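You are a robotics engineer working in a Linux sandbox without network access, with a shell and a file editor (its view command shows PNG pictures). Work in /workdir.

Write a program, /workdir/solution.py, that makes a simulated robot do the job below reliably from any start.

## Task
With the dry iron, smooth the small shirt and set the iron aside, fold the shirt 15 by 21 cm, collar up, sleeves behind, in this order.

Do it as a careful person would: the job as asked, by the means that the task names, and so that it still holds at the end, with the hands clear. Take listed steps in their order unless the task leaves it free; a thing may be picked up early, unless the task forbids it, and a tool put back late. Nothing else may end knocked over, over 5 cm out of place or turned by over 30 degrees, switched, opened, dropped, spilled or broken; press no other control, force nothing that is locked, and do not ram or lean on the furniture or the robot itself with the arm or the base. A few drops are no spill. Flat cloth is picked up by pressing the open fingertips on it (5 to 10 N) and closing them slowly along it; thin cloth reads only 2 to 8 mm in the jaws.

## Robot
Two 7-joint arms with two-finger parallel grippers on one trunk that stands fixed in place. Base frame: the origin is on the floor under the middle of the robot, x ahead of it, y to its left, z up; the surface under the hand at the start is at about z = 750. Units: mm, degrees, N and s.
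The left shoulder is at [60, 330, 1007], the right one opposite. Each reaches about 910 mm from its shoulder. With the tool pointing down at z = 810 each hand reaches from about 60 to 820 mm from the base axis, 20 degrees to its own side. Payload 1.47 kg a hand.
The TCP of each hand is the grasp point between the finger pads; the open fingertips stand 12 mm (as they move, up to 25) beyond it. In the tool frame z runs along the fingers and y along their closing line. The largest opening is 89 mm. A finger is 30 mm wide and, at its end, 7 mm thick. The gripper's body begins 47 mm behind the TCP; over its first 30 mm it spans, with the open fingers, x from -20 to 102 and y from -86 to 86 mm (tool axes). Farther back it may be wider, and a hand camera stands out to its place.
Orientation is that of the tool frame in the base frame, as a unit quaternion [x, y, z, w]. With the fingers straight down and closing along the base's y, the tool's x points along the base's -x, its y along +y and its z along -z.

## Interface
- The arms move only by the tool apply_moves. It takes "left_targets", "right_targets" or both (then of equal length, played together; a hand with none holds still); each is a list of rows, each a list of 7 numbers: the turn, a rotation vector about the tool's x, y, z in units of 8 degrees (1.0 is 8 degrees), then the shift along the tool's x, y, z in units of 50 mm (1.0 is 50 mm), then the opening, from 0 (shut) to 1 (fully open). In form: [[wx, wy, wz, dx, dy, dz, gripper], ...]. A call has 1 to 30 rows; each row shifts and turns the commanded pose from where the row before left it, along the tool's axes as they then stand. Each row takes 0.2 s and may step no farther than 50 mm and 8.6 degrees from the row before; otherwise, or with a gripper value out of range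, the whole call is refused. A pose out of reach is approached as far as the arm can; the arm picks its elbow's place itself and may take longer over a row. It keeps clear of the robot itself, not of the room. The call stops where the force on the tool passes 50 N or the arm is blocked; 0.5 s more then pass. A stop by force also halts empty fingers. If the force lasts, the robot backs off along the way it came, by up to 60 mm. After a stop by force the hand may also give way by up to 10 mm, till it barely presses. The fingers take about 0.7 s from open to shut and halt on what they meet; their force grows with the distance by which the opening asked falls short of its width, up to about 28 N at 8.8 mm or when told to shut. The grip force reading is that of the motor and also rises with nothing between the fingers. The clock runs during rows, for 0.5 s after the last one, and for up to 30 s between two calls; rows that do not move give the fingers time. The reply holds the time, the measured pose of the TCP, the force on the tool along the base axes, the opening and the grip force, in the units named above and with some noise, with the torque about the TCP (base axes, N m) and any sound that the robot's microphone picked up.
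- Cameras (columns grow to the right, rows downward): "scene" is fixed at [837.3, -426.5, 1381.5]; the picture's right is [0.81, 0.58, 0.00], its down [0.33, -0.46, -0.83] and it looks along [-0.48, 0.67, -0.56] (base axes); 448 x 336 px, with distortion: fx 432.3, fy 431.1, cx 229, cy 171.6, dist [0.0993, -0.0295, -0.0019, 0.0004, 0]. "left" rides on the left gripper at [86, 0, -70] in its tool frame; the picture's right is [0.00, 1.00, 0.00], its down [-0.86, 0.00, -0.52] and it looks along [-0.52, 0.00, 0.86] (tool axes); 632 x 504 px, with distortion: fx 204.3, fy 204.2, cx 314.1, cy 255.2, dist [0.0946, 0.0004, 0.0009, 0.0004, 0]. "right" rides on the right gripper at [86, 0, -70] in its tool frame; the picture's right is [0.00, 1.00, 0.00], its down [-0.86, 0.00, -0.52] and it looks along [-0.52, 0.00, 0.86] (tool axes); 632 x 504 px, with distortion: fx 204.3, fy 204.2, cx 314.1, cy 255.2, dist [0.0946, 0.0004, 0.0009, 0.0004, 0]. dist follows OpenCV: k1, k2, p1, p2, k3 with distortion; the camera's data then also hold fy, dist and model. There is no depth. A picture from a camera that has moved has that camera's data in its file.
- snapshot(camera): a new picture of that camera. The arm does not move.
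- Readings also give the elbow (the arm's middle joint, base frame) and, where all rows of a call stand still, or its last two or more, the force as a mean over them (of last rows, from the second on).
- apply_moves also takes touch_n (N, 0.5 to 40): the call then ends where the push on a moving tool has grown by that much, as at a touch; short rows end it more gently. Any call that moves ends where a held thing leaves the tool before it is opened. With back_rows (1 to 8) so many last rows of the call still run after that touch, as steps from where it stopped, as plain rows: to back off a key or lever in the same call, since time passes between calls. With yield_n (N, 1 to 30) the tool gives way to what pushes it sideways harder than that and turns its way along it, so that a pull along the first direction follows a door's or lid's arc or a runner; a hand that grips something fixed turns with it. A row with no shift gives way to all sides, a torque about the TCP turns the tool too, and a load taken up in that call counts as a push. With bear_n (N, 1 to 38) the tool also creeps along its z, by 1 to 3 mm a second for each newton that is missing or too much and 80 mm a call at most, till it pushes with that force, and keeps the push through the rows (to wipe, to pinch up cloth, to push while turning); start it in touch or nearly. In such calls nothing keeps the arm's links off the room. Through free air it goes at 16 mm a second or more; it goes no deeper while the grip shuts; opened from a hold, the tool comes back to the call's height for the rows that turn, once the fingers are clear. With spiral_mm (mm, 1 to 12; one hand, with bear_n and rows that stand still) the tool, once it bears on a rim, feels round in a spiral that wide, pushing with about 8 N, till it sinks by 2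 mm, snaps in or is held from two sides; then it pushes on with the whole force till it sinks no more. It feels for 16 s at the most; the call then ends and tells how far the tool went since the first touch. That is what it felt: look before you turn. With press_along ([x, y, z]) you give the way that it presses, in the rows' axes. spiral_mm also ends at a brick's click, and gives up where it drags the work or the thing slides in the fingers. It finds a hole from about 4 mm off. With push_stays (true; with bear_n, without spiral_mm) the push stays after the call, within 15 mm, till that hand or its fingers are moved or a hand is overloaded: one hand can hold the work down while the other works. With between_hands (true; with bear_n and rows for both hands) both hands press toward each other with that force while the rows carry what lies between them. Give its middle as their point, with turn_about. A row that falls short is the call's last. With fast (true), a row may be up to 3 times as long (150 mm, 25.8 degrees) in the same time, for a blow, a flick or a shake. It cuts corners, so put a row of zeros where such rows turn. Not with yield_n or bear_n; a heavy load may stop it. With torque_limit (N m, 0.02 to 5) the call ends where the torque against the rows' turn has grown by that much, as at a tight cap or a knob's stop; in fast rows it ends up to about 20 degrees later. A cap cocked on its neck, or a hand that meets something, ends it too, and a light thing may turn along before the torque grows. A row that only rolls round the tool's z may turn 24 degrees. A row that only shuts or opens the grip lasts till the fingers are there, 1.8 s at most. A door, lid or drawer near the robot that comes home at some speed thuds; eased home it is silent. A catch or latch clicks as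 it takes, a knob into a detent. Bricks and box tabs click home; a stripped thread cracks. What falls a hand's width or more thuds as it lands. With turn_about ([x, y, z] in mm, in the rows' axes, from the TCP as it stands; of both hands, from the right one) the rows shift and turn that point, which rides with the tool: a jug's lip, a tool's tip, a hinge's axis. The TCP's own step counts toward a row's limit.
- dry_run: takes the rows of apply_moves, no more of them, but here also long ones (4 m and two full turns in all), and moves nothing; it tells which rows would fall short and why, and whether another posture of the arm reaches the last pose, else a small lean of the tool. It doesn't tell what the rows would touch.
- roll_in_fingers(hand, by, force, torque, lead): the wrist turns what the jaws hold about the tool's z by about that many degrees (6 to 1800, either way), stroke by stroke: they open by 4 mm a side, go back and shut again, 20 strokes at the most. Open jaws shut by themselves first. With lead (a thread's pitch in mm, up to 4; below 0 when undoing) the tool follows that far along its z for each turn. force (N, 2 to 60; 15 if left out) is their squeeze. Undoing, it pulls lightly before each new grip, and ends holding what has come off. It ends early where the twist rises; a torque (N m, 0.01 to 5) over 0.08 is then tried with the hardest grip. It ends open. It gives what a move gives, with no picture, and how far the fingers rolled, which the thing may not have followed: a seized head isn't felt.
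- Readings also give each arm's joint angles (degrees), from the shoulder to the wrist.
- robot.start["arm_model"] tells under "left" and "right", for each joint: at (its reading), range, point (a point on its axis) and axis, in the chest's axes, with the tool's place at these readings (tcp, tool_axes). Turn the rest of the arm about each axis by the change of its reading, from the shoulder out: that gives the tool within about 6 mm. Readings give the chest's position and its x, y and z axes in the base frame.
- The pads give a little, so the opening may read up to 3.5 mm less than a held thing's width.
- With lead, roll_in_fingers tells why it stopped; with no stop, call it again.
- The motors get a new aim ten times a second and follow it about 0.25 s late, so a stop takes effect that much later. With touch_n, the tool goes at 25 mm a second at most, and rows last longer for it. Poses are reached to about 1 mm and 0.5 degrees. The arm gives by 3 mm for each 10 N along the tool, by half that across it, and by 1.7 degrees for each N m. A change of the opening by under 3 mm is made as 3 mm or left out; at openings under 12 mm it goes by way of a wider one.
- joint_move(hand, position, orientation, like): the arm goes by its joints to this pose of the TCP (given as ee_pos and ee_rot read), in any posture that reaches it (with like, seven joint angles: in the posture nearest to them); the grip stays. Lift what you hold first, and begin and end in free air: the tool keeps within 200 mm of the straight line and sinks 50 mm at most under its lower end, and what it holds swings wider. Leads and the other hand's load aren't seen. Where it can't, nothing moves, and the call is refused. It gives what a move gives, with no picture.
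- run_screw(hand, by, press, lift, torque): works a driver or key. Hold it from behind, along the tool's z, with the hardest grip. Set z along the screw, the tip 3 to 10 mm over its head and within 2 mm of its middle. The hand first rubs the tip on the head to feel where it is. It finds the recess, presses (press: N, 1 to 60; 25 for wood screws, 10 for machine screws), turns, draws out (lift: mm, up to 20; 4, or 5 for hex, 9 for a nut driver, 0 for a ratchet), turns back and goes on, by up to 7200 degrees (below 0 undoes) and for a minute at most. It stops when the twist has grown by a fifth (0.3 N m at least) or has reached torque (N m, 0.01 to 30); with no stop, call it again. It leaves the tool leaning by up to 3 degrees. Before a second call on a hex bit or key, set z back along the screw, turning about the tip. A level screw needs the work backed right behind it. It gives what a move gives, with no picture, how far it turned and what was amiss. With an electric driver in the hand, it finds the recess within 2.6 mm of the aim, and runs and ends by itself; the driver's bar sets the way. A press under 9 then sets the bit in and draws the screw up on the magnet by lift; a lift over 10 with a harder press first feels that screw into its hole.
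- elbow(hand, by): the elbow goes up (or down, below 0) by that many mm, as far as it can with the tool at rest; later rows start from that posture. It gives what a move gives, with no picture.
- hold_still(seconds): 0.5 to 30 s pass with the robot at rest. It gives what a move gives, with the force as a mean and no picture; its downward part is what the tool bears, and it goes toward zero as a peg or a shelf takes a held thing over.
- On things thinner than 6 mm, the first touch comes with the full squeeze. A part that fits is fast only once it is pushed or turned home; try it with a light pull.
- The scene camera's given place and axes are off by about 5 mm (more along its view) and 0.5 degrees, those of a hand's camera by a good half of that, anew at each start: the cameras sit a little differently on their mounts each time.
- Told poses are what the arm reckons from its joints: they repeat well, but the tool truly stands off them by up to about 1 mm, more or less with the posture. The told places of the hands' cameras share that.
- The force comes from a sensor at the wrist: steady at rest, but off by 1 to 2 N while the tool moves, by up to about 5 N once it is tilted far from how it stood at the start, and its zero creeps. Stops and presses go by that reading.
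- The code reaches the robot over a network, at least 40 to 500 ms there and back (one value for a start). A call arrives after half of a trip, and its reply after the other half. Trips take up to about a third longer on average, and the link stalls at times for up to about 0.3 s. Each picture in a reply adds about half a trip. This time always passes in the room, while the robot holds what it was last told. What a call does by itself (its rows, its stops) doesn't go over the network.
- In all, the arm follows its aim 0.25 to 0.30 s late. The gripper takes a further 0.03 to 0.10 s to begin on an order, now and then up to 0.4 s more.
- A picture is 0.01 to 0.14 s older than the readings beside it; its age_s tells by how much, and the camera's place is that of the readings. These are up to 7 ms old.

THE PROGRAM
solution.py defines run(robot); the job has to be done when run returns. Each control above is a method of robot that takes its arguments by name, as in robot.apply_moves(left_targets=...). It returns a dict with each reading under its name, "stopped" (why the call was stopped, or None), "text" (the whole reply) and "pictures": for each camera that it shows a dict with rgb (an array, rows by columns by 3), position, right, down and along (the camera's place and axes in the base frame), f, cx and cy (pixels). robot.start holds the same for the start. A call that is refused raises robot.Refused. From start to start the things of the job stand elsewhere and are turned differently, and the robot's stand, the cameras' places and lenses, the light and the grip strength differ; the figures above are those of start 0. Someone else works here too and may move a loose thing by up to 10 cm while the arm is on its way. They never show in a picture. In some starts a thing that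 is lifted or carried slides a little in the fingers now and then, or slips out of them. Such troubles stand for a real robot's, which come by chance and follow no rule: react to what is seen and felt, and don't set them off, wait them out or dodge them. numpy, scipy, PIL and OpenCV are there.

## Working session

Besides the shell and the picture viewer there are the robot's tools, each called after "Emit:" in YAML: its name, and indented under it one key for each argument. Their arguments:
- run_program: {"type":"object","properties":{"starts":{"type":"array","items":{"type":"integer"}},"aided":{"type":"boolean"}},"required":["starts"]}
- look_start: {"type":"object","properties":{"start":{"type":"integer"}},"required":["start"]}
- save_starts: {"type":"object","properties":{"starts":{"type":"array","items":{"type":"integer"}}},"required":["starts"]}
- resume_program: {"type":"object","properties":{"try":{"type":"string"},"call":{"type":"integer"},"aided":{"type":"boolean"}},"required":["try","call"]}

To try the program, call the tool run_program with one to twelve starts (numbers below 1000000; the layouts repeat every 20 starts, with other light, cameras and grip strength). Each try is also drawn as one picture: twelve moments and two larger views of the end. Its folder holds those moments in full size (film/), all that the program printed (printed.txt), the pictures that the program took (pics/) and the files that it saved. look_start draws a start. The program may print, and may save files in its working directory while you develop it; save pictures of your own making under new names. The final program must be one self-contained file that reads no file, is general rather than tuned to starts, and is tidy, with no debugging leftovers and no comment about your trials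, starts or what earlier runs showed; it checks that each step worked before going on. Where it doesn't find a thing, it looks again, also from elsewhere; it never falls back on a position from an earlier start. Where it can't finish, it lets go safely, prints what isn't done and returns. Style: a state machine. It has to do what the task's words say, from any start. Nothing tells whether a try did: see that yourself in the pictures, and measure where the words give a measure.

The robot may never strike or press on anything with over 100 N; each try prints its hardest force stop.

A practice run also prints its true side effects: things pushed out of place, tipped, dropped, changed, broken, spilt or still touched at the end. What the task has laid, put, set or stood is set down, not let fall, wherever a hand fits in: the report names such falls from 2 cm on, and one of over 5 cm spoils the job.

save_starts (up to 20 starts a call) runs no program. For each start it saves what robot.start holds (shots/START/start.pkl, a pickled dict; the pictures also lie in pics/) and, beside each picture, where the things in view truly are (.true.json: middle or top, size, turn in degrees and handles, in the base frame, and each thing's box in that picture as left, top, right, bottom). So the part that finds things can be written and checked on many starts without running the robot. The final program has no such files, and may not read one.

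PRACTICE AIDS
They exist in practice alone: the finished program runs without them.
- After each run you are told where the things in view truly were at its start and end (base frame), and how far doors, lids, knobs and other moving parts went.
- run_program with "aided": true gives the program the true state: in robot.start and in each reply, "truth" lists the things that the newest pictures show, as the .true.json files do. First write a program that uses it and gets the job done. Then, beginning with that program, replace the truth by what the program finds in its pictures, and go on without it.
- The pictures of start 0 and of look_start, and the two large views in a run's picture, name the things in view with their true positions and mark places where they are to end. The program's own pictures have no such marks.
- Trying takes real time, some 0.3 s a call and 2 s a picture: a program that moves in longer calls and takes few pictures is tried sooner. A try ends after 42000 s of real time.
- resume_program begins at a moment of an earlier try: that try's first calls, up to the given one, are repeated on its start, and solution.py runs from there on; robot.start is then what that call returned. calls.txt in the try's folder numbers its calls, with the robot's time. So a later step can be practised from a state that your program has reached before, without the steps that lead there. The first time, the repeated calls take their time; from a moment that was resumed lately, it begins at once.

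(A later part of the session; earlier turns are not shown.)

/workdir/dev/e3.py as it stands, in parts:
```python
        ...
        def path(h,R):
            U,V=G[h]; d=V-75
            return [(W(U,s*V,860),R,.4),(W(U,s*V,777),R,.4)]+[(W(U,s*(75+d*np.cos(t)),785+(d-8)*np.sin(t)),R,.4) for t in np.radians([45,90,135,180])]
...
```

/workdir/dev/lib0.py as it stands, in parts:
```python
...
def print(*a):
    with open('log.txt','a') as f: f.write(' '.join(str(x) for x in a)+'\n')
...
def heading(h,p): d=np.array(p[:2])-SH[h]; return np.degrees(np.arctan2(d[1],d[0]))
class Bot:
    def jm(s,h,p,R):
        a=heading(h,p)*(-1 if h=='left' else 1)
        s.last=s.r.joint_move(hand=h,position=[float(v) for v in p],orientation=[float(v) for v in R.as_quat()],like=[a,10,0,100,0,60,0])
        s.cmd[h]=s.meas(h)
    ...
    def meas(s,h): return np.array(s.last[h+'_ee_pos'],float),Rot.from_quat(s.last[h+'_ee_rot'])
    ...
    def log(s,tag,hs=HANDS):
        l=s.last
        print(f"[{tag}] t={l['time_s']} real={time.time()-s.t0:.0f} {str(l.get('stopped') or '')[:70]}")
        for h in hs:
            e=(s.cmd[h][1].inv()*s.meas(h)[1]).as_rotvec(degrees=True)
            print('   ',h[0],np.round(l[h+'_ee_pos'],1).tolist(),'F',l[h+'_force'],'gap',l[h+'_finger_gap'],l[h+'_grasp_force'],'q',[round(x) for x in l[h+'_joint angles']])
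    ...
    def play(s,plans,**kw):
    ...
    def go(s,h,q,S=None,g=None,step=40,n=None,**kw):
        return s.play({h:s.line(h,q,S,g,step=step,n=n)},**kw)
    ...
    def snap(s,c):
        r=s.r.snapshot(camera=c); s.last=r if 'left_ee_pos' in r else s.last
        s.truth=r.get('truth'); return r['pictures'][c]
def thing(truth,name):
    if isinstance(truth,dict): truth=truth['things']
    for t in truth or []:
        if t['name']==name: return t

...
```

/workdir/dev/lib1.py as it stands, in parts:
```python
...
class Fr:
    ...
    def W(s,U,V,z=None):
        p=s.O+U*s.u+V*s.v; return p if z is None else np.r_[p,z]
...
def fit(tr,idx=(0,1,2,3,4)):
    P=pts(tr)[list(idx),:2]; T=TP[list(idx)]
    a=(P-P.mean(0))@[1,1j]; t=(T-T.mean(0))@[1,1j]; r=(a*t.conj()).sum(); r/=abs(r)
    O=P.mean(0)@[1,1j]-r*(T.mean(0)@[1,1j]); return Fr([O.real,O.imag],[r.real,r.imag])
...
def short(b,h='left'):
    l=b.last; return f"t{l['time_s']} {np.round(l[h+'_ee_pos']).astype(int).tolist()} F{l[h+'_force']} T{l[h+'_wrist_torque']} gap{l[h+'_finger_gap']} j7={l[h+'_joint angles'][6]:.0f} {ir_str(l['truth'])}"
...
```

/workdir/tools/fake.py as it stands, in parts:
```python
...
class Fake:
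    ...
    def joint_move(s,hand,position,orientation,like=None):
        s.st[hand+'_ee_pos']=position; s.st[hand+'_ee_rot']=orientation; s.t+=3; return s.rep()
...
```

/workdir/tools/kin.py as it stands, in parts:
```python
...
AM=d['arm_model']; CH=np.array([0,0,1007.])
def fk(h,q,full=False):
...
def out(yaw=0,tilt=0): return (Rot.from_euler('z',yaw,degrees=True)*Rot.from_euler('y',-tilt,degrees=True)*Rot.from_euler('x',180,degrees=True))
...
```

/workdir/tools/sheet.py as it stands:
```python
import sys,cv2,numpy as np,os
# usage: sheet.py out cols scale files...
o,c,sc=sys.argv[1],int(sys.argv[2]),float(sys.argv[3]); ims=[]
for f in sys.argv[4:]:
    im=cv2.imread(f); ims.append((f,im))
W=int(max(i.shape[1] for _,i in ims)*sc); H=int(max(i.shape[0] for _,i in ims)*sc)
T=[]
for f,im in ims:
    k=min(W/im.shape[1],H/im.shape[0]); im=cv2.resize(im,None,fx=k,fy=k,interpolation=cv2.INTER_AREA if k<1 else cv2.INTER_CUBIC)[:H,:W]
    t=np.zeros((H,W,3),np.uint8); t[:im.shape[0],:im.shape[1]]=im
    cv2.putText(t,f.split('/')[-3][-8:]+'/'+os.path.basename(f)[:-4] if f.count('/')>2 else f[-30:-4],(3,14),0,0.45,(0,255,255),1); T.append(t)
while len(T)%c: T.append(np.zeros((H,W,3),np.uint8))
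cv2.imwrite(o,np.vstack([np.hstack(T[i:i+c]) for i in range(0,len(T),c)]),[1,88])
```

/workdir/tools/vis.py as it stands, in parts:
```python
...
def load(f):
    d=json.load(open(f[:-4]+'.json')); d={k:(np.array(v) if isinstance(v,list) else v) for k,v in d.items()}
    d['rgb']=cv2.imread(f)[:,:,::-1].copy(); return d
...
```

View /workdir/start0/pics/000_scene.png

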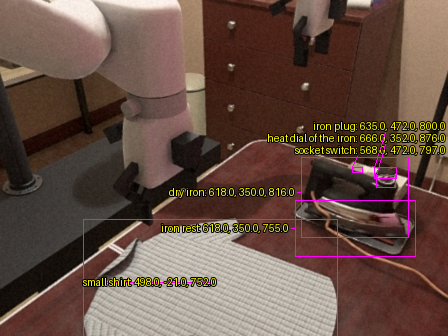

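View /workdir/shots/0/pics/000_right.png

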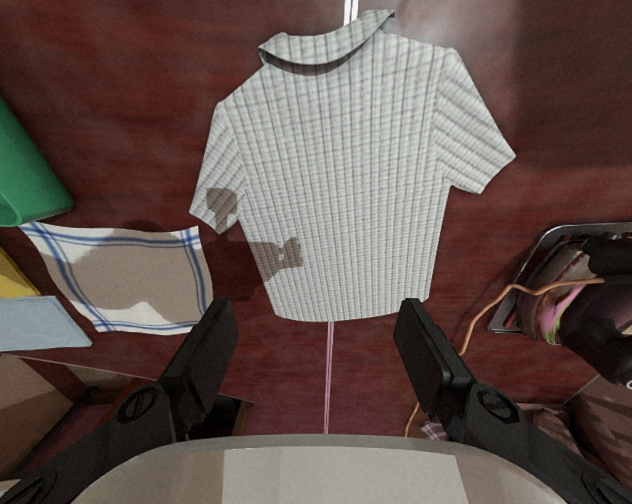

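View /workdir/shots/0/pics/000_left.png

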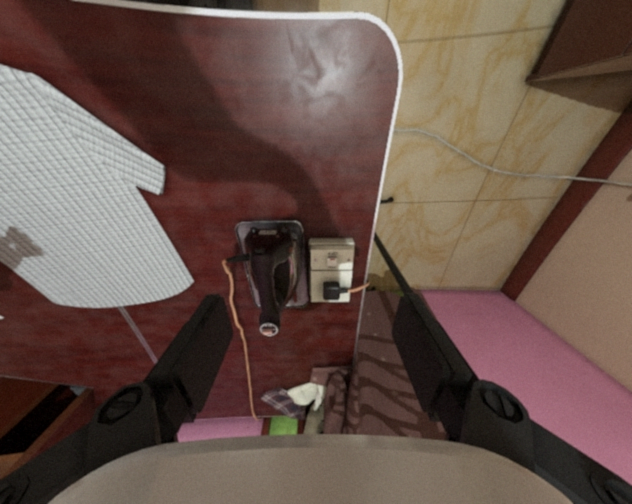

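```bash
cd /workdir; cat shots/0/pics/000_scene.true.json | python3 -c "
import json,sys
d=json.load(sys.stdin)
for k,v in d.items():
    if k!='things': print(k,v)
for t in d['things']: print(t)
"; ls out runs/008_start27 pics; cat runs/008_start27/log.txt
```

```text
time_s 0.0
{'name': 'dry iron', 'centre': [618.0, 350.0, 816.0], 'size': [230.0, 115.0, 113.0], 'yaw': 0.0, 'tilt': 0, 'foot_top_z': [759.0, 872.0], 'handles': [[594.0, 352.0, 861.0]], 'box': [301, 157, 408, 237]}
{'name': 'small shirt', 'centre': [498.0, -21.0, 752.0], 'corners': [[710.0, -121.0, 751.0], [651.0, 159.0, 751.0], [311.0, 83.0, 753.0], [476.0, -248.0, 755.0]], 'top_z': 777.0, 'own_corners': [[651.0, 159.0, 751.0], [699.0, -144.0, 751.0], [352.0, -177.0, 753.0], [311.0, 83.0, 753.0]], 'lies_open': 1.0, 'neck': [299.0, -52.0, 756.0], 'box': [83, 219, 337, 345]}
{'name': 'socket switch', 'centre': [568.0, 472.0, 797.0], 'moves': 'turns', 'axis': [0.0, 1.0, 0.0], 'pivot': [568.0, 472.0, 795.0], 'now': 11.0, 'shut_open': [-11.0, 11.0], 'box': [352, 167, 362, 172]}
{'name': 'heat dial of the iron', 'centre': [666.0, 352.0, 876.0], 'moves': 'turns', 'axis': [0.0, 0.0, 1.0], 'pivot': [666.0, 352.0, 871.0], 'now': 270.0, 'shut_open': [0.0, 270.0], 'box': [376, 175, 395, 187]}
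{'name': 'iron plug', 'centre': [635.0, 472.0, 800.0], 'size': [38.0, 36.0, 41.0], 'yaw': 0.0, 'tilt': 0, 'foot_top_z': [779.0, 820.0], 'box': [374, 167, 396, 178]}
{'name': 'iron rest', 'centre': [618.0, 350.0, 755.0], 'size': [135.0, 235.0, 10.0], 'yaw': -88.0, 'tilt': 0, 'foot_top_z': [750.0, 759.0], 'box': [295, 200, 415, 256]}
{'name': 'plastic hanger', 'centre': [750.0, 658.0, 1147.0], 'size': [370.0, 7.0, 208.0], 'yaw': -90.0, 'tilt': 0, 'foot_top_z': [1043.0, 1251.0]}
{'name': 'handkerchief', 'centre': [626.0, -376.0, 751.0], 'corners': [[744.0, -259.0, 751.0], [501.0, -245.0, 751.0], [492.0, -483.0, 752.0], [734.0, -496.0, 752.0]], 'top_z': 753.0, 'own_corners': [[501.0, -245.0, 751.0], [492.0, -483.0, 752.0], [734.0, -496.0, 752.0], [744.0, -259.0, 751.0]], 'lies_open': 1.0}
out:
m_left.jpg
m_right.jpg
m_scene.jpg
o.jpg
s.jpg
z.jpg

pics:

runs/008_start27:
calls.txt
film.png
log.txt
printed.txt
solution.py
27
{'op': 46, 'hem': (22, 122), 'sleeve': (236, 182), 'asym': 1, 'lead': 0.25, 'lean': 0, 'sweep': 15, 'h': 10, 'short': 6, 'hop': 46, 'hU': 348, 'hlean': 45, 'hz': 783, 'hasym': 0}
[turned] t=16.6 real=485 
    l [486.5, 59.7, 776.9] F [0.4, 0.4, 2.9] gap 36.0 0.2 q [20, 24, 13, 120, -9, 36, 83]
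    r [652.9, -112.8, 776.4] F [-0.7, -0.9, 3.5] gap 36.0 0.1 q [-2, 49, 30, 84, -28, 55, -8]
after turn [[320, -205, 1], [13, -191, 1], [51, 153, 2], [312, 143, 2], [182, 180, 6]] top 778.0
 frame [602.   4.] -91 [[0, -154, 1], [1, 153, 1], [347, 130, 2], [347, -131, 2], [379, 1, 6]] top 778.0
[low] t=31.4 real=651 
    l [458.8, 159.0, 778.8] F [0.2, 0.2, 0.3] gap 46.0 0.2 q [18, 13, 5, 137, -2, 30, 114]
    r [396.8, -55.3, 779.0] F [-0.3, 0.0, -0.1] gap 46.4 0.1 q [41, 13, -2, 136, 1, 31, 129]
[pinch] t=38.7 real=1335 
    l [483.9, 157.9, 776.7] F [-1.0, 0.0, 7.7] gap 3.2 7.5 q [18, 17, 4, 132, -2, 32, 113]
    r [421.1, -54.1, 776.6] F [-1.0, 0.4, 5.4] gap 4.0 8.8 q [40, 16, -2, 132, 1, 31, 127]
   [[1, -121, 3], [0, 149, 1], [348, 125, 2], [343, -137, 2], [378, -6, 6]] top 777.0
drag [[1, -125, 7], [-7, 150, 10], [339, 137, 3], [341, -125, 1], [372, 7, 6]] top 778.0
[arc] t=44.5 real=1820 
    l [433.3, 159.1, 785.4] F [0.2, -0.3, 0.5] gap 3.2 8.2 q [19, 8, 5, 141, -1, 30, 115]
    r [491.7, -55.8, 785.4] F [0.1, 0.1, 0.7] gap 4.4 9.1 q [36, 23, -4, 119, 3, 38, 121]
   [[0, -37, 12], [-1, 150, 10], [343, 133, 2], [340, -22, 12], [375, 3, 6]] top 778.0
after side -1 [[4, -15, 14], [-1, 150, 9], [343, 133, 2], [340, -25, 12], [375, 2, 6]] top 778.0
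 frame [467.   7.] -90 [[6, -12, 14], [3, 153, 9], [347, 132, 2], [342, -26, 12], [377, 0, 6]] top 778.0
[low] t=61.4 real=1933 
    l [611.4, 160.1, 779.8] F [0.2, 0.1, 0.4] gap 46.0 0.0 q [-5, 37, 25, 102, -21, 46, 121]
    r [672.0, -53.4, 778.7] F [-0.5, -0.3, -0.4] gap 45.6 0.1 q [20, 53, 6, 70, -6, 58, 117]
[pinch] t=68.8 real=2186 
    l [590.8, 160.0, 776.7] F [0.6, 0.6, 7.8] gap 3.6 7.6 q [-5, 34, 25, 107, -21, 43, 122]
    r [651.0, -52.8, 776.6] F [0.1, -0.1, 7.2] gap 3.6 8.1 q [21, 48, 6, 78, -6, 53, 118]
   [[6, -4, 13], [4, 126, 12], [347, 138, 1], [340, -20, 12], [376, 6, 6]] top 778.0
[arc] t=72.5 real=2383 
    l [497.3, 160.6, 784.9] F [0.2, 0.1, 0.4] gap 3.6 7.5 q [-7, 20, 28, 128, -15, 36, 122]
    r [437.8, -53.2, 785.5] F [-0.2, 0.3, 0.6] gap 3.6 9.0 q [27, 17, 9, 128, -4, 35, 129]
   [[5, -10, 13], [4, 32, 20], [343, 15, 12], [341, -20, 12], [376, 6, 6]] top 779.0
after side 1 [[5, -15, 16], [5, 9, 20], [345, 21, 14], [342, -19, 10], [376, 7, 6]] top 778.0
[pinch] t=99.4 real=2816 
    l [475.5, -184.8, 784.5] F [0.3, 0.0, 0.1] gap 8.4 18.5 q [48, 50, 5, 74, -4, 56, 54]
[arc] t=104.2 real=2901 
    l [474.4, 220.1, 795.4] F [0.5, 0.0, -0.3] gap 8.4 18.8 q [4, 16, -8, 134, 64, 55, -54]
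   [[10, -25, 15], [9, -3, 20], [37, 6, 17], [53, -47, 7], [-13, 0, 27]] top 797.0
after half [[10, -23, 14], [9, -2, 18], [37, 6, 17], [53, -48, 7], [-11, 1, 15]] top 783.0
```

View /workdir/runs/008_start27/film.png

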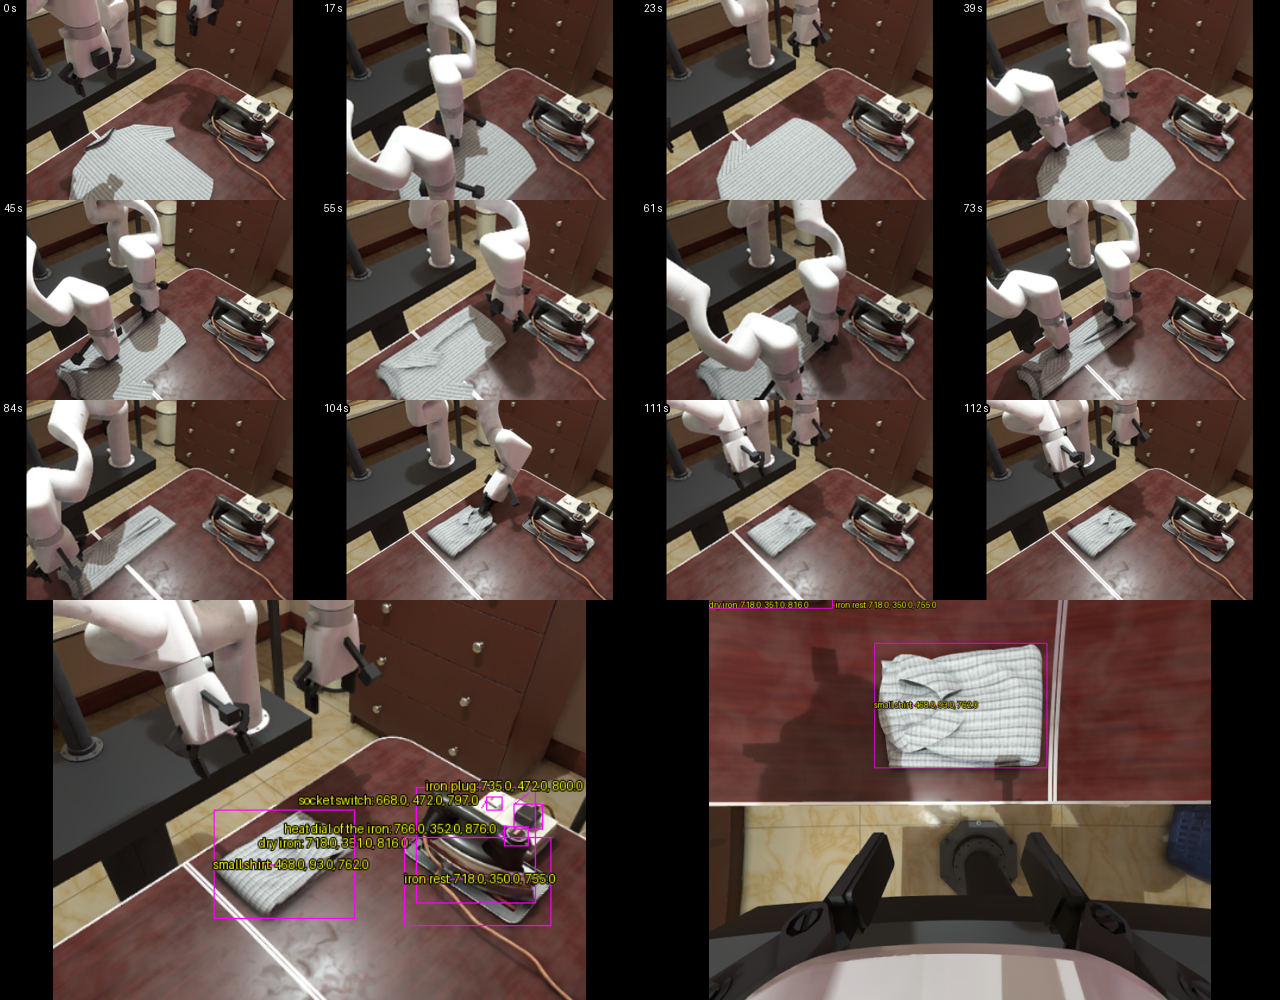

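```bash
cd /workdir; cat runs/008_start39/log.txt | cut -c1-220; cat runs/008_start14/log.txt | cut -c1-220; cat runs/008_start39/printed.txt | head -30
```

```text
39
[above] t=9.7 real=34 
    l [590.1, 351.9, 930.9] F [-0.1, 0.2, -0.1] gap 88.7 0.1 q [-43, 18, 45, 106, -14, 62, -172]
[shut] t=12.1 real=45 
    l [589.9, 352.3, 857.2] F [0.1, 0.5, 0.2] gap 28.1 24.5 q [-40, 24, 41, 111, -20, 52, -168]
lift t13.4 [590, 352, 888] F[0.2, 0.1, -9.2] T[-0.01, 0.0, 0.03] gap28.1 j7=-170 iron h[594.0, 352.0, 892.0] yaw0.0 tilt0
carry t15.4 [567, 260, 889] F[-0.2, 0.1, -8.8] T[-0.03, 0.05, -0.03] gap28.1 j7=-120 iron h[570.0, 262.0, 892.0] yaw43.0 tilt0
carry t17.2 [545, 167, 889] F[-0.1, 0.4, -9.0] T[-0.08, 0.01, -0.02] gap28.1 j7=-67 iron h[545.0, 171.0, 893.0] yaw86.0 tilt1
carry t19.1 [522, 73, 888] F[0.2, 0.1, -9.0] T[-0.07, -0.03, -0.05] gap28.1 j7=-13 iron h[519.0, 76.0, 892.0] yaw129.0 tilt0
carry t20.9 [499, -20, 888] F[1.1, 0.6, -9.1] T[-0.07, -0.04, -0.05] gap28.1 j7=7 iron h[496.0, -18.0, 892.0] yaw138.0 tilt0
touch t23.6 [499, -20, 851] F[0.4, 0.3, -6.5] T[-0.03, -0.04, -0.05] gap28.1 j7=8 iron h[496.0, -17.0, 854.0] yaw138.0 tilt0
175 0 t24.8 [500, -21, 850] F[-0.5, 1.5, 2.7] T[0.07, 0.07, -0.06] gap28.1 j7=8 iron h[497.0, -18.0, 854.0] yaw138.0 tilt0
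       [[0, -154, 1], [0, 153, 1], [347, 131, 3], [347, -131, 3], [380, 0, 6]] top 776.0
60 0 t27.0 [384, -29, 850] F[2.7, 0.4, -0.7] T[0.02, -0.01, -0.06] gap28.1 j7=14 iron h[381.0, -27.0, 854.0] yaw138.0 tilt0
       [[0, -154, 1], [0, 153, 1], [347, 131, 3], [347, -131, 3], [380, 0, 6]] top 776.0
60 90 t29.0 [378, 61, 850] F[1.0, -1.0, -0.1] T[-0.13, 0.01, -0.05] gap28.1 j7=-2 iron h[375.0, 63.0, 853.0] yaw138.0 tilt0
       [[0, -154, 1], [0, 154, 1], [347, 131, 3], [347, -131, 3], [380, 0, 6]] top 776.0
220 90 t31.9 [537, 73, 850] F[-1.5, 0.5, 0.4] T[-0.03, -0.04, -0.02] gap28.1 j7=-5 iron h[534.0, 75.0, 853.0] yaw138.0 tilt0
       [[0, -154, 1], [0, 153, 2], [347, 131, 2], [347, -131, 3], [380, 0, 6]] top 776.0
220 140 t33.4 [534, 122, 850] F[0.5, -1.0, -0.7] T[-0.04, -0.12, -0.04] gap28.1 j7=-11 iron h[531.0, 125.0, 853.0] yaw138.0 tilt0
       [[0, -154, 1], [0, 153, 2], [347, 131, 3], [347, -131, 3], [380, 0, 6]] top 776.0
200 0 t36.1 [525, -19, 847] F[0.2, 1.4, -2.8] T[0.05, 0.11, -0.04] gap28.1 j7=5 iron h[518.0, -14.0, 854.0] yaw138.0 tilt0
       [[0, -154, 1], [0, 153, 2], [347, 131, 2], [347, -131, 3], [380, 0, 6]] top 776.0
200 -110 t38.3 [535, -129, 846] F[0.5, 2.6, 4.9] T[0.1, 0.12, -0.05] gap28.1 j7=12 iron h[528.0, -123.0, 853.0] yaw138.0 tilt0
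       [[0, -154, 1], [0, 153, 2], [347, 131, 2], [347, -131, 3], [380, 0, 6]] top 776.0
50 -100 t41.2 [387, -130, 846] F[5.8, 2.1, 5.4] T[0.01, 0.03, -0.06] gap28.1 j7=24 iron h[380.0, -124.0, 853.0] yaw138.0 tilt1
       [[0, -154, 1], [0, 153, 2], [347, 131, 2], [347, -131, 3], [380, 0, 6]] top 776.0
60 0 t43.3 [380, -33, 846] F[0.6, -1.8, 4.3] T[-0.08, 0.03, -0.03] gap28.1 j7=13 iron h[374.0, -28.0, 854.0] yaw138.0 tilt0
       [[0, -154, 1], [0, 153, 2], [347, 131, 2], [347, -131, 3], [380, 0, 6]] top 776.0
175 0 t45.7 [498, -19, 846] F[-2.2, 0.5, 5.7] T[0.03, -0.03, -0.01] gap28.1 j7=5 iron h[492.0, -13.0, 854.0] yaw138.0 tilt0
       [[0, -154, 1], [0, 153, 2], [347, 131, 2], [347, -131, 3], [380, 0, 6]] top 776.0
up t77.6 [498, -16, 883] F[0.3, 0.2, -9.3] T[-0.06, -0.04, -0.03] gap28.1 j7=4 iron h[492.0, -11.0, 891.0] yaw138.0 tilt0
back t84.8 [590, 356, 886] F[0.9, 0.1, -9.0] T[0.02, 0.0, 0.1] gap28.1 j7=-175 iron h[599.0, 355.0, 894.0] yaw0.0 tilt1
down t87.2 [591, 356, 853] F[1.1, 0.1, -7.7] T[-0.04, -0.02, 0.08] gap28.1 j7=-173 iron h[599.0, 356.0, 861.0] yaw0.0 tilt0
t89.4 [569, 356, 962] F[0.2, 0.3, -0.2] T[-0.03, 0.02, 0.0] gap48.4 j7=-175 iron h[599.0, 356.0, 861.0] yaw0.0 tilt0
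end [[0, -154, 1], [0, 153, 2], [347, 131, 2], [347, -131, 3], [380, 0, 6]] top 776.0
14
[above] t=9.8 real=39 
    l [689.7, 252.0, 930.6] F [0.2, 0.0, 0.0] gap 88.8 0.0 q [-24, 44, 49, 73, -33, 77, -156]
[shut] t=13.0 real=51 
    l [690.5, 251.9, 857.3] F [0.2, 0.3, 0.0] gap 28.0 20.2 q [-24, 48, 47, 80, -36, 67, -154]
lift t14.6 [690, 252, 890] F[0.5, 0.4, -8.9] T[-0.03, 0.02, 0.03] gap28.0 j7=-155 iron h[694.0, 252.0, 893.0] yaw0.0 tilt0
carry t16.6 [668, 159, 889] F[-0.1, 0.2, -8.8] T[-0.05, 0.05, -0.03] gap28.0 j7=-106 iron h[671.0, 162.0, 893.0] yaw43.0 tilt0
carry t18.8 [646, 66, 889] F[0.1, 0.0, -8.9] T[-0.05, 0.03, -0.02] gap28.0 j7=-56 iron h[646.0, 70.0, 892.0] yaw87.0 tilt0
carry t20.9 [623, -27, 889] F[0.5, 0.1, -8.8] T[-0.06, 0.01, -0.04] gap28.0 j7=-7 iron h[621.0, -25.0, 893.0] yaw131.0 tilt0
carry t23.1 [601, -119, 888] F[1.0, 0.2, -8.9] T[-0.02, -0.04, -0.05] gap28.0 j7=6 iron h[598.0, -117.0, 892.0] yaw140.0 tilt0
touch t26.4 [601, -120, 851] F[0.6, -0.1, -6.6] T[-0.02, -0.03, -0.04] gap28.0 j7=7 iron h[598.0, -118.0, 854.0] yaw140.0 tilt0
175 0 t27.9 [602, -121, 850] F[0.1, 0.2, -2.9] T[-0.04, -0.07, -0.05] gap28.0 j7=7 iron h[599.0, -118.0, 854.0] yaw140.0 tilt0
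       [[-1, -154, 1], [0, 154, 1], [348, 132, 3], [347, -131, 3], [380, 0, 6]] top 776.0
175 0 t29.5 [601, -120, 853] F[1.6, -1.0, 1.8] T[0.14, 0.09, -0.04] gap28.0 j7=18 iron h[599.0, -118.0, 854.0] yaw140.0 tilt0
       [[0, -154, 1], [0, 154, 1], [348, 132, 3], [347, -131, 3], [380, 0, 6]] top 776.0
60 0 t31.9 [715, -138, 853] F[-0.2, 0.4, -2.5] T[0.12, 0.08, -0.02] gap28.0 j7=4 iron h[713.0, -136.0, 854.0] yaw140.0 tilt0
       [[-1, -153, 1], [0, 154, 1], [348, 132, 3], [347, -131, 3], [380, 0, 6]] top 776.0
SHORT ['left hand out of reach, approached as far as the arm can: row 5 (row 5: the arm is stretched; short by 11.0 mm and 0.0 degrees)']
60 -80 t34.1 [708, -192, 852] F[0.5, 1.9, 3.8] T[0.03, 0.13, -0.05] gap28.0 j7=4 iron h[705.0, -191.0, 854.0] yaw140.0 tilt1
       [[-1, -153, 1], [0, 154, 2], [348, 132, 3], [347, -131, 3], [380, 0, 6]] top 776.0
SHORT ['left hand out of reach, approached as far as the arm can: row 1 (row 1: the arm is stretched; short by 13.0 mm and 0.0 degrees)']
200 -110 t35.1 [708, -193, 852] F[0.6, 1.7, 3.5] T[0.05, 0.11, -0.04] gap28.0 j7=3 iron h[705.0, -191.0, 854.0] yaw140.0 tilt1
       [[-1, -153, 1], [0, 154, 2], [348, 132, 3], [347, -131, 3], [380, 0, 6]] top 776.0
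SHORT ['left hand out of reach, approached as far as the arm can: row 1 (row 1: the arm is stretched; short by 15.0 mm and 0.0 degrees)']
200 100 t36.6 [708, -193, 852] F[0.7, 1.7, 3.2] T[0.04, 0.11, -0.04] gap28.0 j7=3 iron h[705.0, -191.0, 854.0] yaw140.0 tilt1
       [[-1, -153, 1], [0, 154, 2], [348, 132, 3], [347, -131, 3], [380, 0, 6]] top 776.0
60 100 t39.6 [730, -43, 851] F[0.8, -2.2, 3.8] T[-0.03, -0.01, -0.01] gap28.0 j7=-2 iron h[728.0, -41.0, 853.0] yaw140.0 tilt0
       [[-1, -154, 1], [0, 154, 1], [348, 132, 3], [347, -131, 3], [380, 0, 6]] top 776.0
175 0 t42.8 [604, -117, 852] F[3.1, 0.4, 4.2] T[0.03, 0.01, -0.06] gap28.0 j7=17 iron h[602.0, -115.0, 854.0] yaw140.0 tilt0
       [[0, -154, 1], [0, 154, 1], [348, 132, 3], [347, -131, 3], [380, 0, 6]] top 776.0
175 0 t44.9 [599, -119, 845] F[1.8, 0.8, -1.0] T[0.0, 0.03, -0.03] gap28.0 j7=6 iron h[598.0, -119.0, 854.0] yaw140.0 tilt1
       [[0, -154, 1], [0, 154, 1], [348, 132, 3], [347, -131, 3], [380, 0, 6]] top 776.0
up t46.5 [598, -120, 888] F[1.0, 0.4, -9.7] T[-0.03, 0.01, -0.04] gap28.0 j7=5 iron h[598.0, -119.0, 896.0] yaw140.0 tilt2
back t54.3 [689, 252, 890] F[0.8, 0.1, -9.1] T[0.04, 0.01, 0.08] gap28.0 j7=-156 iron h[689.0, 252.0, 896.0] yaw0.0 tilt6
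down t57.2 [689, 252, 853] F[1.5, -0.4, -7.2] T[0.06, 0.07, 0.1] gap28.0 j7=-155 iron h[689.0, 252.0, 861.0] yaw0.0 tilt0
t59.8 [668, 253, 963] F[-0.1, 0.0, -0.1] T[0.02, -0.01, 0.01] gap48.8 j7=-157 iron h[689.0, 252.0, 861.0] yaw0.0 tilt0
end [[-1, -154, 1], [0, 154, 1], [348, 132, 3], [347, -131, 3], [380, 0, 6]] top 776.0
```

View /workdir/runs/008_start39/film.png

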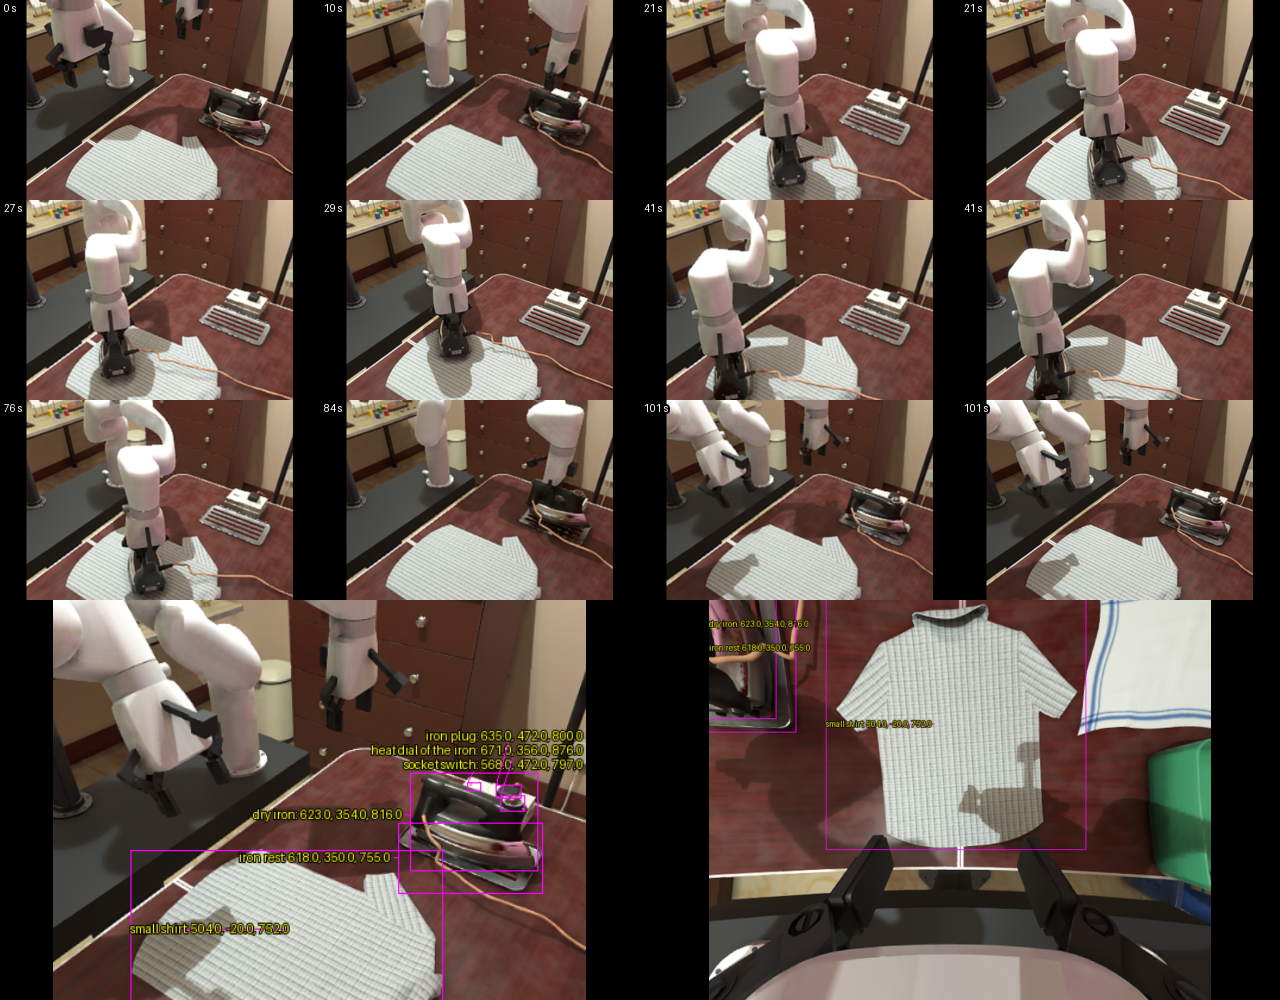

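```bash
cd /workdir; cat > /tmp/k.py <<'E'
import sys; sys.path.insert(0,'/workdir/tools')
from kin import *
np.set_printoptions(precision=0,suppress=True)
print(AM['left']['range'])
# J7 at the iron for different elbow swings
for P in ([590,352,857],[740,402,857],[640,402,857],[540,252,857],[640,202,857],[640,402,930]):
    for j3 in (30,50,70,90):
        rg=np.array(AM['left']['range']).astype(float); rg[6]=[-250,250]
        T=out(-180,0).as_matrix(); Pp=np.array(P,float)
        def f(q):
            p,t=fk('left',q); return np.r_[p-Pp,Rot.from_matrix(t@T.T).as_rotvec()*300,(q[2]-j3)]
        r=least_squares(f,np.array([-40,35,j3,100,-25,55,-165.]),bounds=(rg[:,0],rg[:,1]))
        print(P,r.x,round(np.linalg.norm(r.fun),1),fk('left',r.x,True)[2][3])
E
python3 /tmp/k.py; python3 - <<'E'
import json,glob
for n in range(20):
    d=json.load(open(f'/workdir/shots/{n}/pics/000_scene.json')); print(n,[round(x) for x in d['position']],end='; ')
E
```

```text
[[-175.0, 175.0], [-116.0, 118.0], [-175.0, 175.0], [-3.0, 181.0], [-175.0, 175.0], [-95.0, 178.0], [-175.0, 175.0]]
[590, 352, 857] [ -30.   21.   30.  112.  -14.   51. -173.] 0.0 [ 202.  382. 1263.]
[590, 352, 857] [ -47.   28.   50.  111.  -26.   54. -164.] 0.0 [ 202.  425. 1251.]
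[590, 352, 857] [ -61.   42.   70.  109.  -45.   63. -153.] 0.0 [ 205.  490. 1212.]
[590, 352, 857] [ -66.   69.   90.  106.  -70.   84. -141.] 0.0 [ 218.  559. 1111.]
[740, 402, 857] [ -22.   54.   30.   59.  -25.   72. -175.] 0.0 [ 315.  405. 1141.]
[740, 402, 857] [ -30.   61.   50.   58.  -43.   78. -169.] 0.0 [ 315.  432. 1121.]
[740, 402, 857] [ -35.   70.   70.   56.  -62.   86. -164.] 0.0 [ 317.  453. 1092.]
[740, 402, 857] [ -37.   80.   90.   55.  -82.   96. -161.] 0.0 [ 322.  462. 1058.]
[640, 402, 857] [ -32.   32.   30.   97.  -18.   56. -175.] 0.0 [ 237.  410. 1232.]
[640, 402, 857] [ -47.   39.   50.   96.  -34.   61. -166.] 0.0 [ 234.  457. 1212.]
[640, 402, 857] [ -57.   54.   70.   94.  -53.   72. -157.] 0.0 [ 234.  511. 1167.]
[640, 402, 857] [ -61.   74.   90.   92.  -74.   89. -149.] 0.0 [ 242.  552. 1086.]
[540, 252, 857] [ -20.   13.   30.  122.   -9.   47. -164.] 0.0 [ 173.  343. 1282.]
[540, 252, 857] [ -39.   17.   50.  122.  -18.   48. -158.] 0.0 [ 178.  373. 1277.]
[540, 252, 857] [ -55.   30.   70.  120.  -35.   54. -146.] 0.0 [ 191.  434. 1253.]
[540, 252, 857] [ -63.   62.   90.  117.  -65.   78. -128.] 0.0 [ 226.  536. 1144.]
[640, 202, 857] [ -12.   34.   30.   94.  -19.   58. -156.] 0.0 [ 261.  346. 1226.]
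[640, 202, 857] [ -26.   41.   50.   93.  -35.   63. -147.] 0.0 [ 274.  390. 1205.]
[640, 202, 857] [ -36.   55.   70.   91.  -54.   73. -137.] 0.0 [ 291.  439. 1159.]
[640, 202, 857] [ -40.   75.   90.   89.  -75.   90. -131.] 0.0 [ 311.  471. 1083.]
[640, 402, 930] [ -31.   27.   30.   91.  -14.   66. -178.] 0.0 [ 220.  397. 1249.]
[640, 402, 930] [ -46.   33.   50.   91.  -26.   69. -171.] 0.0 [ 219.  436. 1235.]
[640, 402, 930] [ -56.   45.   70.   89.  -43.   77. -161.] 0.0 [ 223.  486. 1201.]
[640, 402, 930] [ -60.   64.   90.   87.  -64.   91. -153.] 0.0 [ 237.  532. 1135.]
0 [837, -426, 1382]; 1 [977, -127, 1524]; 2 [992, 491, 1340]; 3 [644, 879, 1310]; 4 [877, 651, 1418]; 5 [183, 628, 1687]; 6 [1040, 743, 1378]; 7 [754, 627, 1555]; 8 [927, -131, 1573]; 9 [769, 1040, 1382]; 10 [1110, -318, 1330]; 11 [441, 686, 1333]; 12 [1109, -55, 1515]; 13 [986, -421, 1311]; 14 [1037, -52, 1666]; 15 [835, -229, 1571]; 16 [1068, -811, 1484]; 17 [745, 760, 1490]; 18 [748, 790, 1481]; 19 [1026, 926, 1897]; 
```

```bash
cd /workdir; python3 tools/sheet.py out/s.jpg 5 0.75 $(for n in $(seq 0 19); do echo shots/$n/pics/000_scene.png; done)
```

```text
(no output)
```

View /workdir/out/s.jpg

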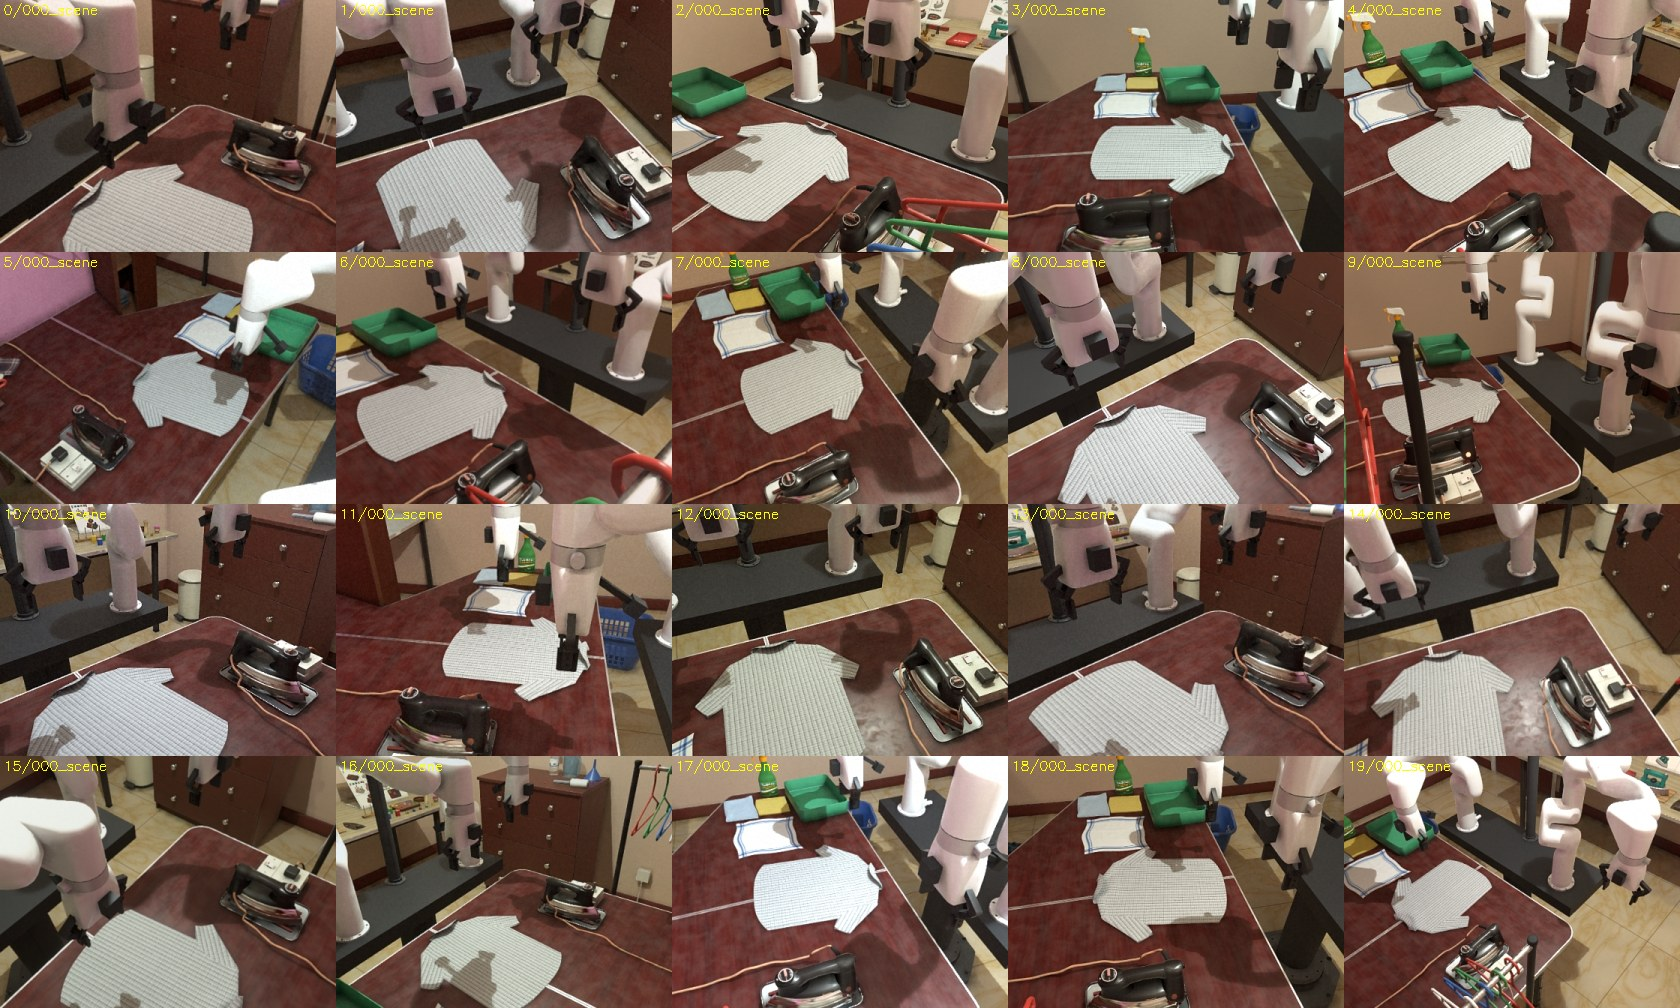

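```bash
cd /workdir; cat > dev/e6.py <<'E'

PICS={}
def sn(b,cam,tag):
    p=b.snap(cam); PICS[tag]=dict(pic=p,truth=b.truth,state={k:v for k,v in b.last.items() if k not in('pictures','truth','text')})
    pickle.dump(PICS,open('pics.pkl','wb'))
def jl(b,h,p,R,like):
    b.last=b.r.joint_move(hand=h,position=[float(v) for v in p],orientation=[float(v) for v in R.as_quat()],like=like); b.cmd[h]=b.meas(h)
def off(b):
    t=thing(b.last['truth'],'dry iron'); d=np.array(t['handles'][0])-b.last['left_ee_pos']; a=np.radians(t['yaw'])
    return f"along {d[0]*np.cos(a)+d[1]*np.sin(a):.1f} side {-d[0]*np.sin(a)+d[1]*np.cos(a):.1f} up {d[2]:.1f}"
def main(robot):
    b=Bot(robot); tr=robot.start['truth']; F=fit(tr); c=F.W(175,0); k=int(abs(robot.start['left_ee_pos'][0])*10)%12; print('variant',k)
    jm(b,'left',[520,330,1070],out(0,31)); jm(b,'right',[410,-70,1050],out(0,31)); b.log('survey')
    sn(b,'left','l_survey'); sn(b,'right','r_survey')
    b.go('right',[c[0]-150,c[1],990],out(0,31),step=48); sn(b,'right','r_centre')
    h=np.array(thing(b.truth,'dry iron')['handles'][0]) if thing(b.truth,'dry iron') else np.array(thing(PICS['l_survey']['truth'],'dry iron')['handles'][0])
    jm(b,'right',[330,-420,950],out(50,40))
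    b.go('left',h+[-90,0,140],out(0,31),step=48); sn(b,'left','l_over')
    R=out(-180); gp=h+[-4,0,-4]
    jl(b,'left',h+[-4,0,140],R,[-heading('left',h)-50,42,70,100,-45,70,-160]); b.log('above',('left',)); sn(b,'left','l_hover140')
    b.go('left',h+[-4,0,60],step=30); sn(b,'left','l_hover60')
    b.go('left',gp,R,g=0.5,step=25); b.go('left',gp,g=0.); b.log('shut',('left',)); sn(b,'left','l_grip')
    b.go('left',gp+[0,0,32],step=12); print('lift',short(b),off(b)); z=gp[2]+32
    def carry(f): return (np.r_[gp[:2]+(c-gp[:2])*f,z],out(-180+138*min(1,f*1.25)),0)
    for f0 in (0,.25,.5,.75):
        b.play({'left':[carry(f0+.25*j/6) for j in range(1,7)]}); sn(b,'left',f'l_carry{f0+.25}')
    b.log('carried',('left',))
    b.go('left',np.r_[c,gp[2]+2],step=12); b.go('left',np.r_[c,gp[2]-12],step=5,touch_n=6); print('touch',short(b),off(b)); sn(b,'left','l_touch')
    p0=b.cmd['left'][0].copy(); d=[0,4,8][k%3]; loose=k%2==0; print('pivot about',d,'loose',loose)
    def piv(t,g): S=out(-42,t); return (p0-[0,0,d]-S.apply([0,0,d]),S,g)
    for a,e in ((0,30),(30,0)):
        g=0.38 if loose else 0
        if loose: b.play({'left':[piv(a,g)]})
        b.play({'left':[piv(t,g) for t in np.linspace(a,e,6)[1:]]+[piv(e,0)]}); print('pivot',e,short(b),off(b)); sn(b,'left',f'l_pivot{e}')
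    b.go('left',np.r_[c,z],step=12); print('up',short(b),off(b)); sn(b,'left','l_up')
    b.go('left',np.r_[c+[0,110],z],out(-42),step=15); sn(b,'left','l_restA')
    b.go('left',np.r_[c+[0,130],z],out(-20),step=15); sn(b,'left','l_restB')
    f=[.2,.35,.5,.65,.8,1][k//2]; b.go('left',*carry(f),step=15); print('before drop',short(b))
    b.go('left',b.cmd['left'][0],g=0.6); print('dropped',short(b),b.last['text'][-300:]); p=b.cmd['left'][0]
    b.go('left',p+[0,0,110],g=1); sn(b,'left','l_drop'); print(short(b))
    b.go('left',p+[0,0,30],g=1); sn(b,'left','l_drop60'); sn(b,'scene','s_drop')
E
cat dev/lib0.py dev/lib1.py dev/e6.py > solution.py; python3 tools/fake.py 0 5 2>&1 | tail
```

```text
0 calls 45 t 64 ok
5 calls 47 t 67 ok
```

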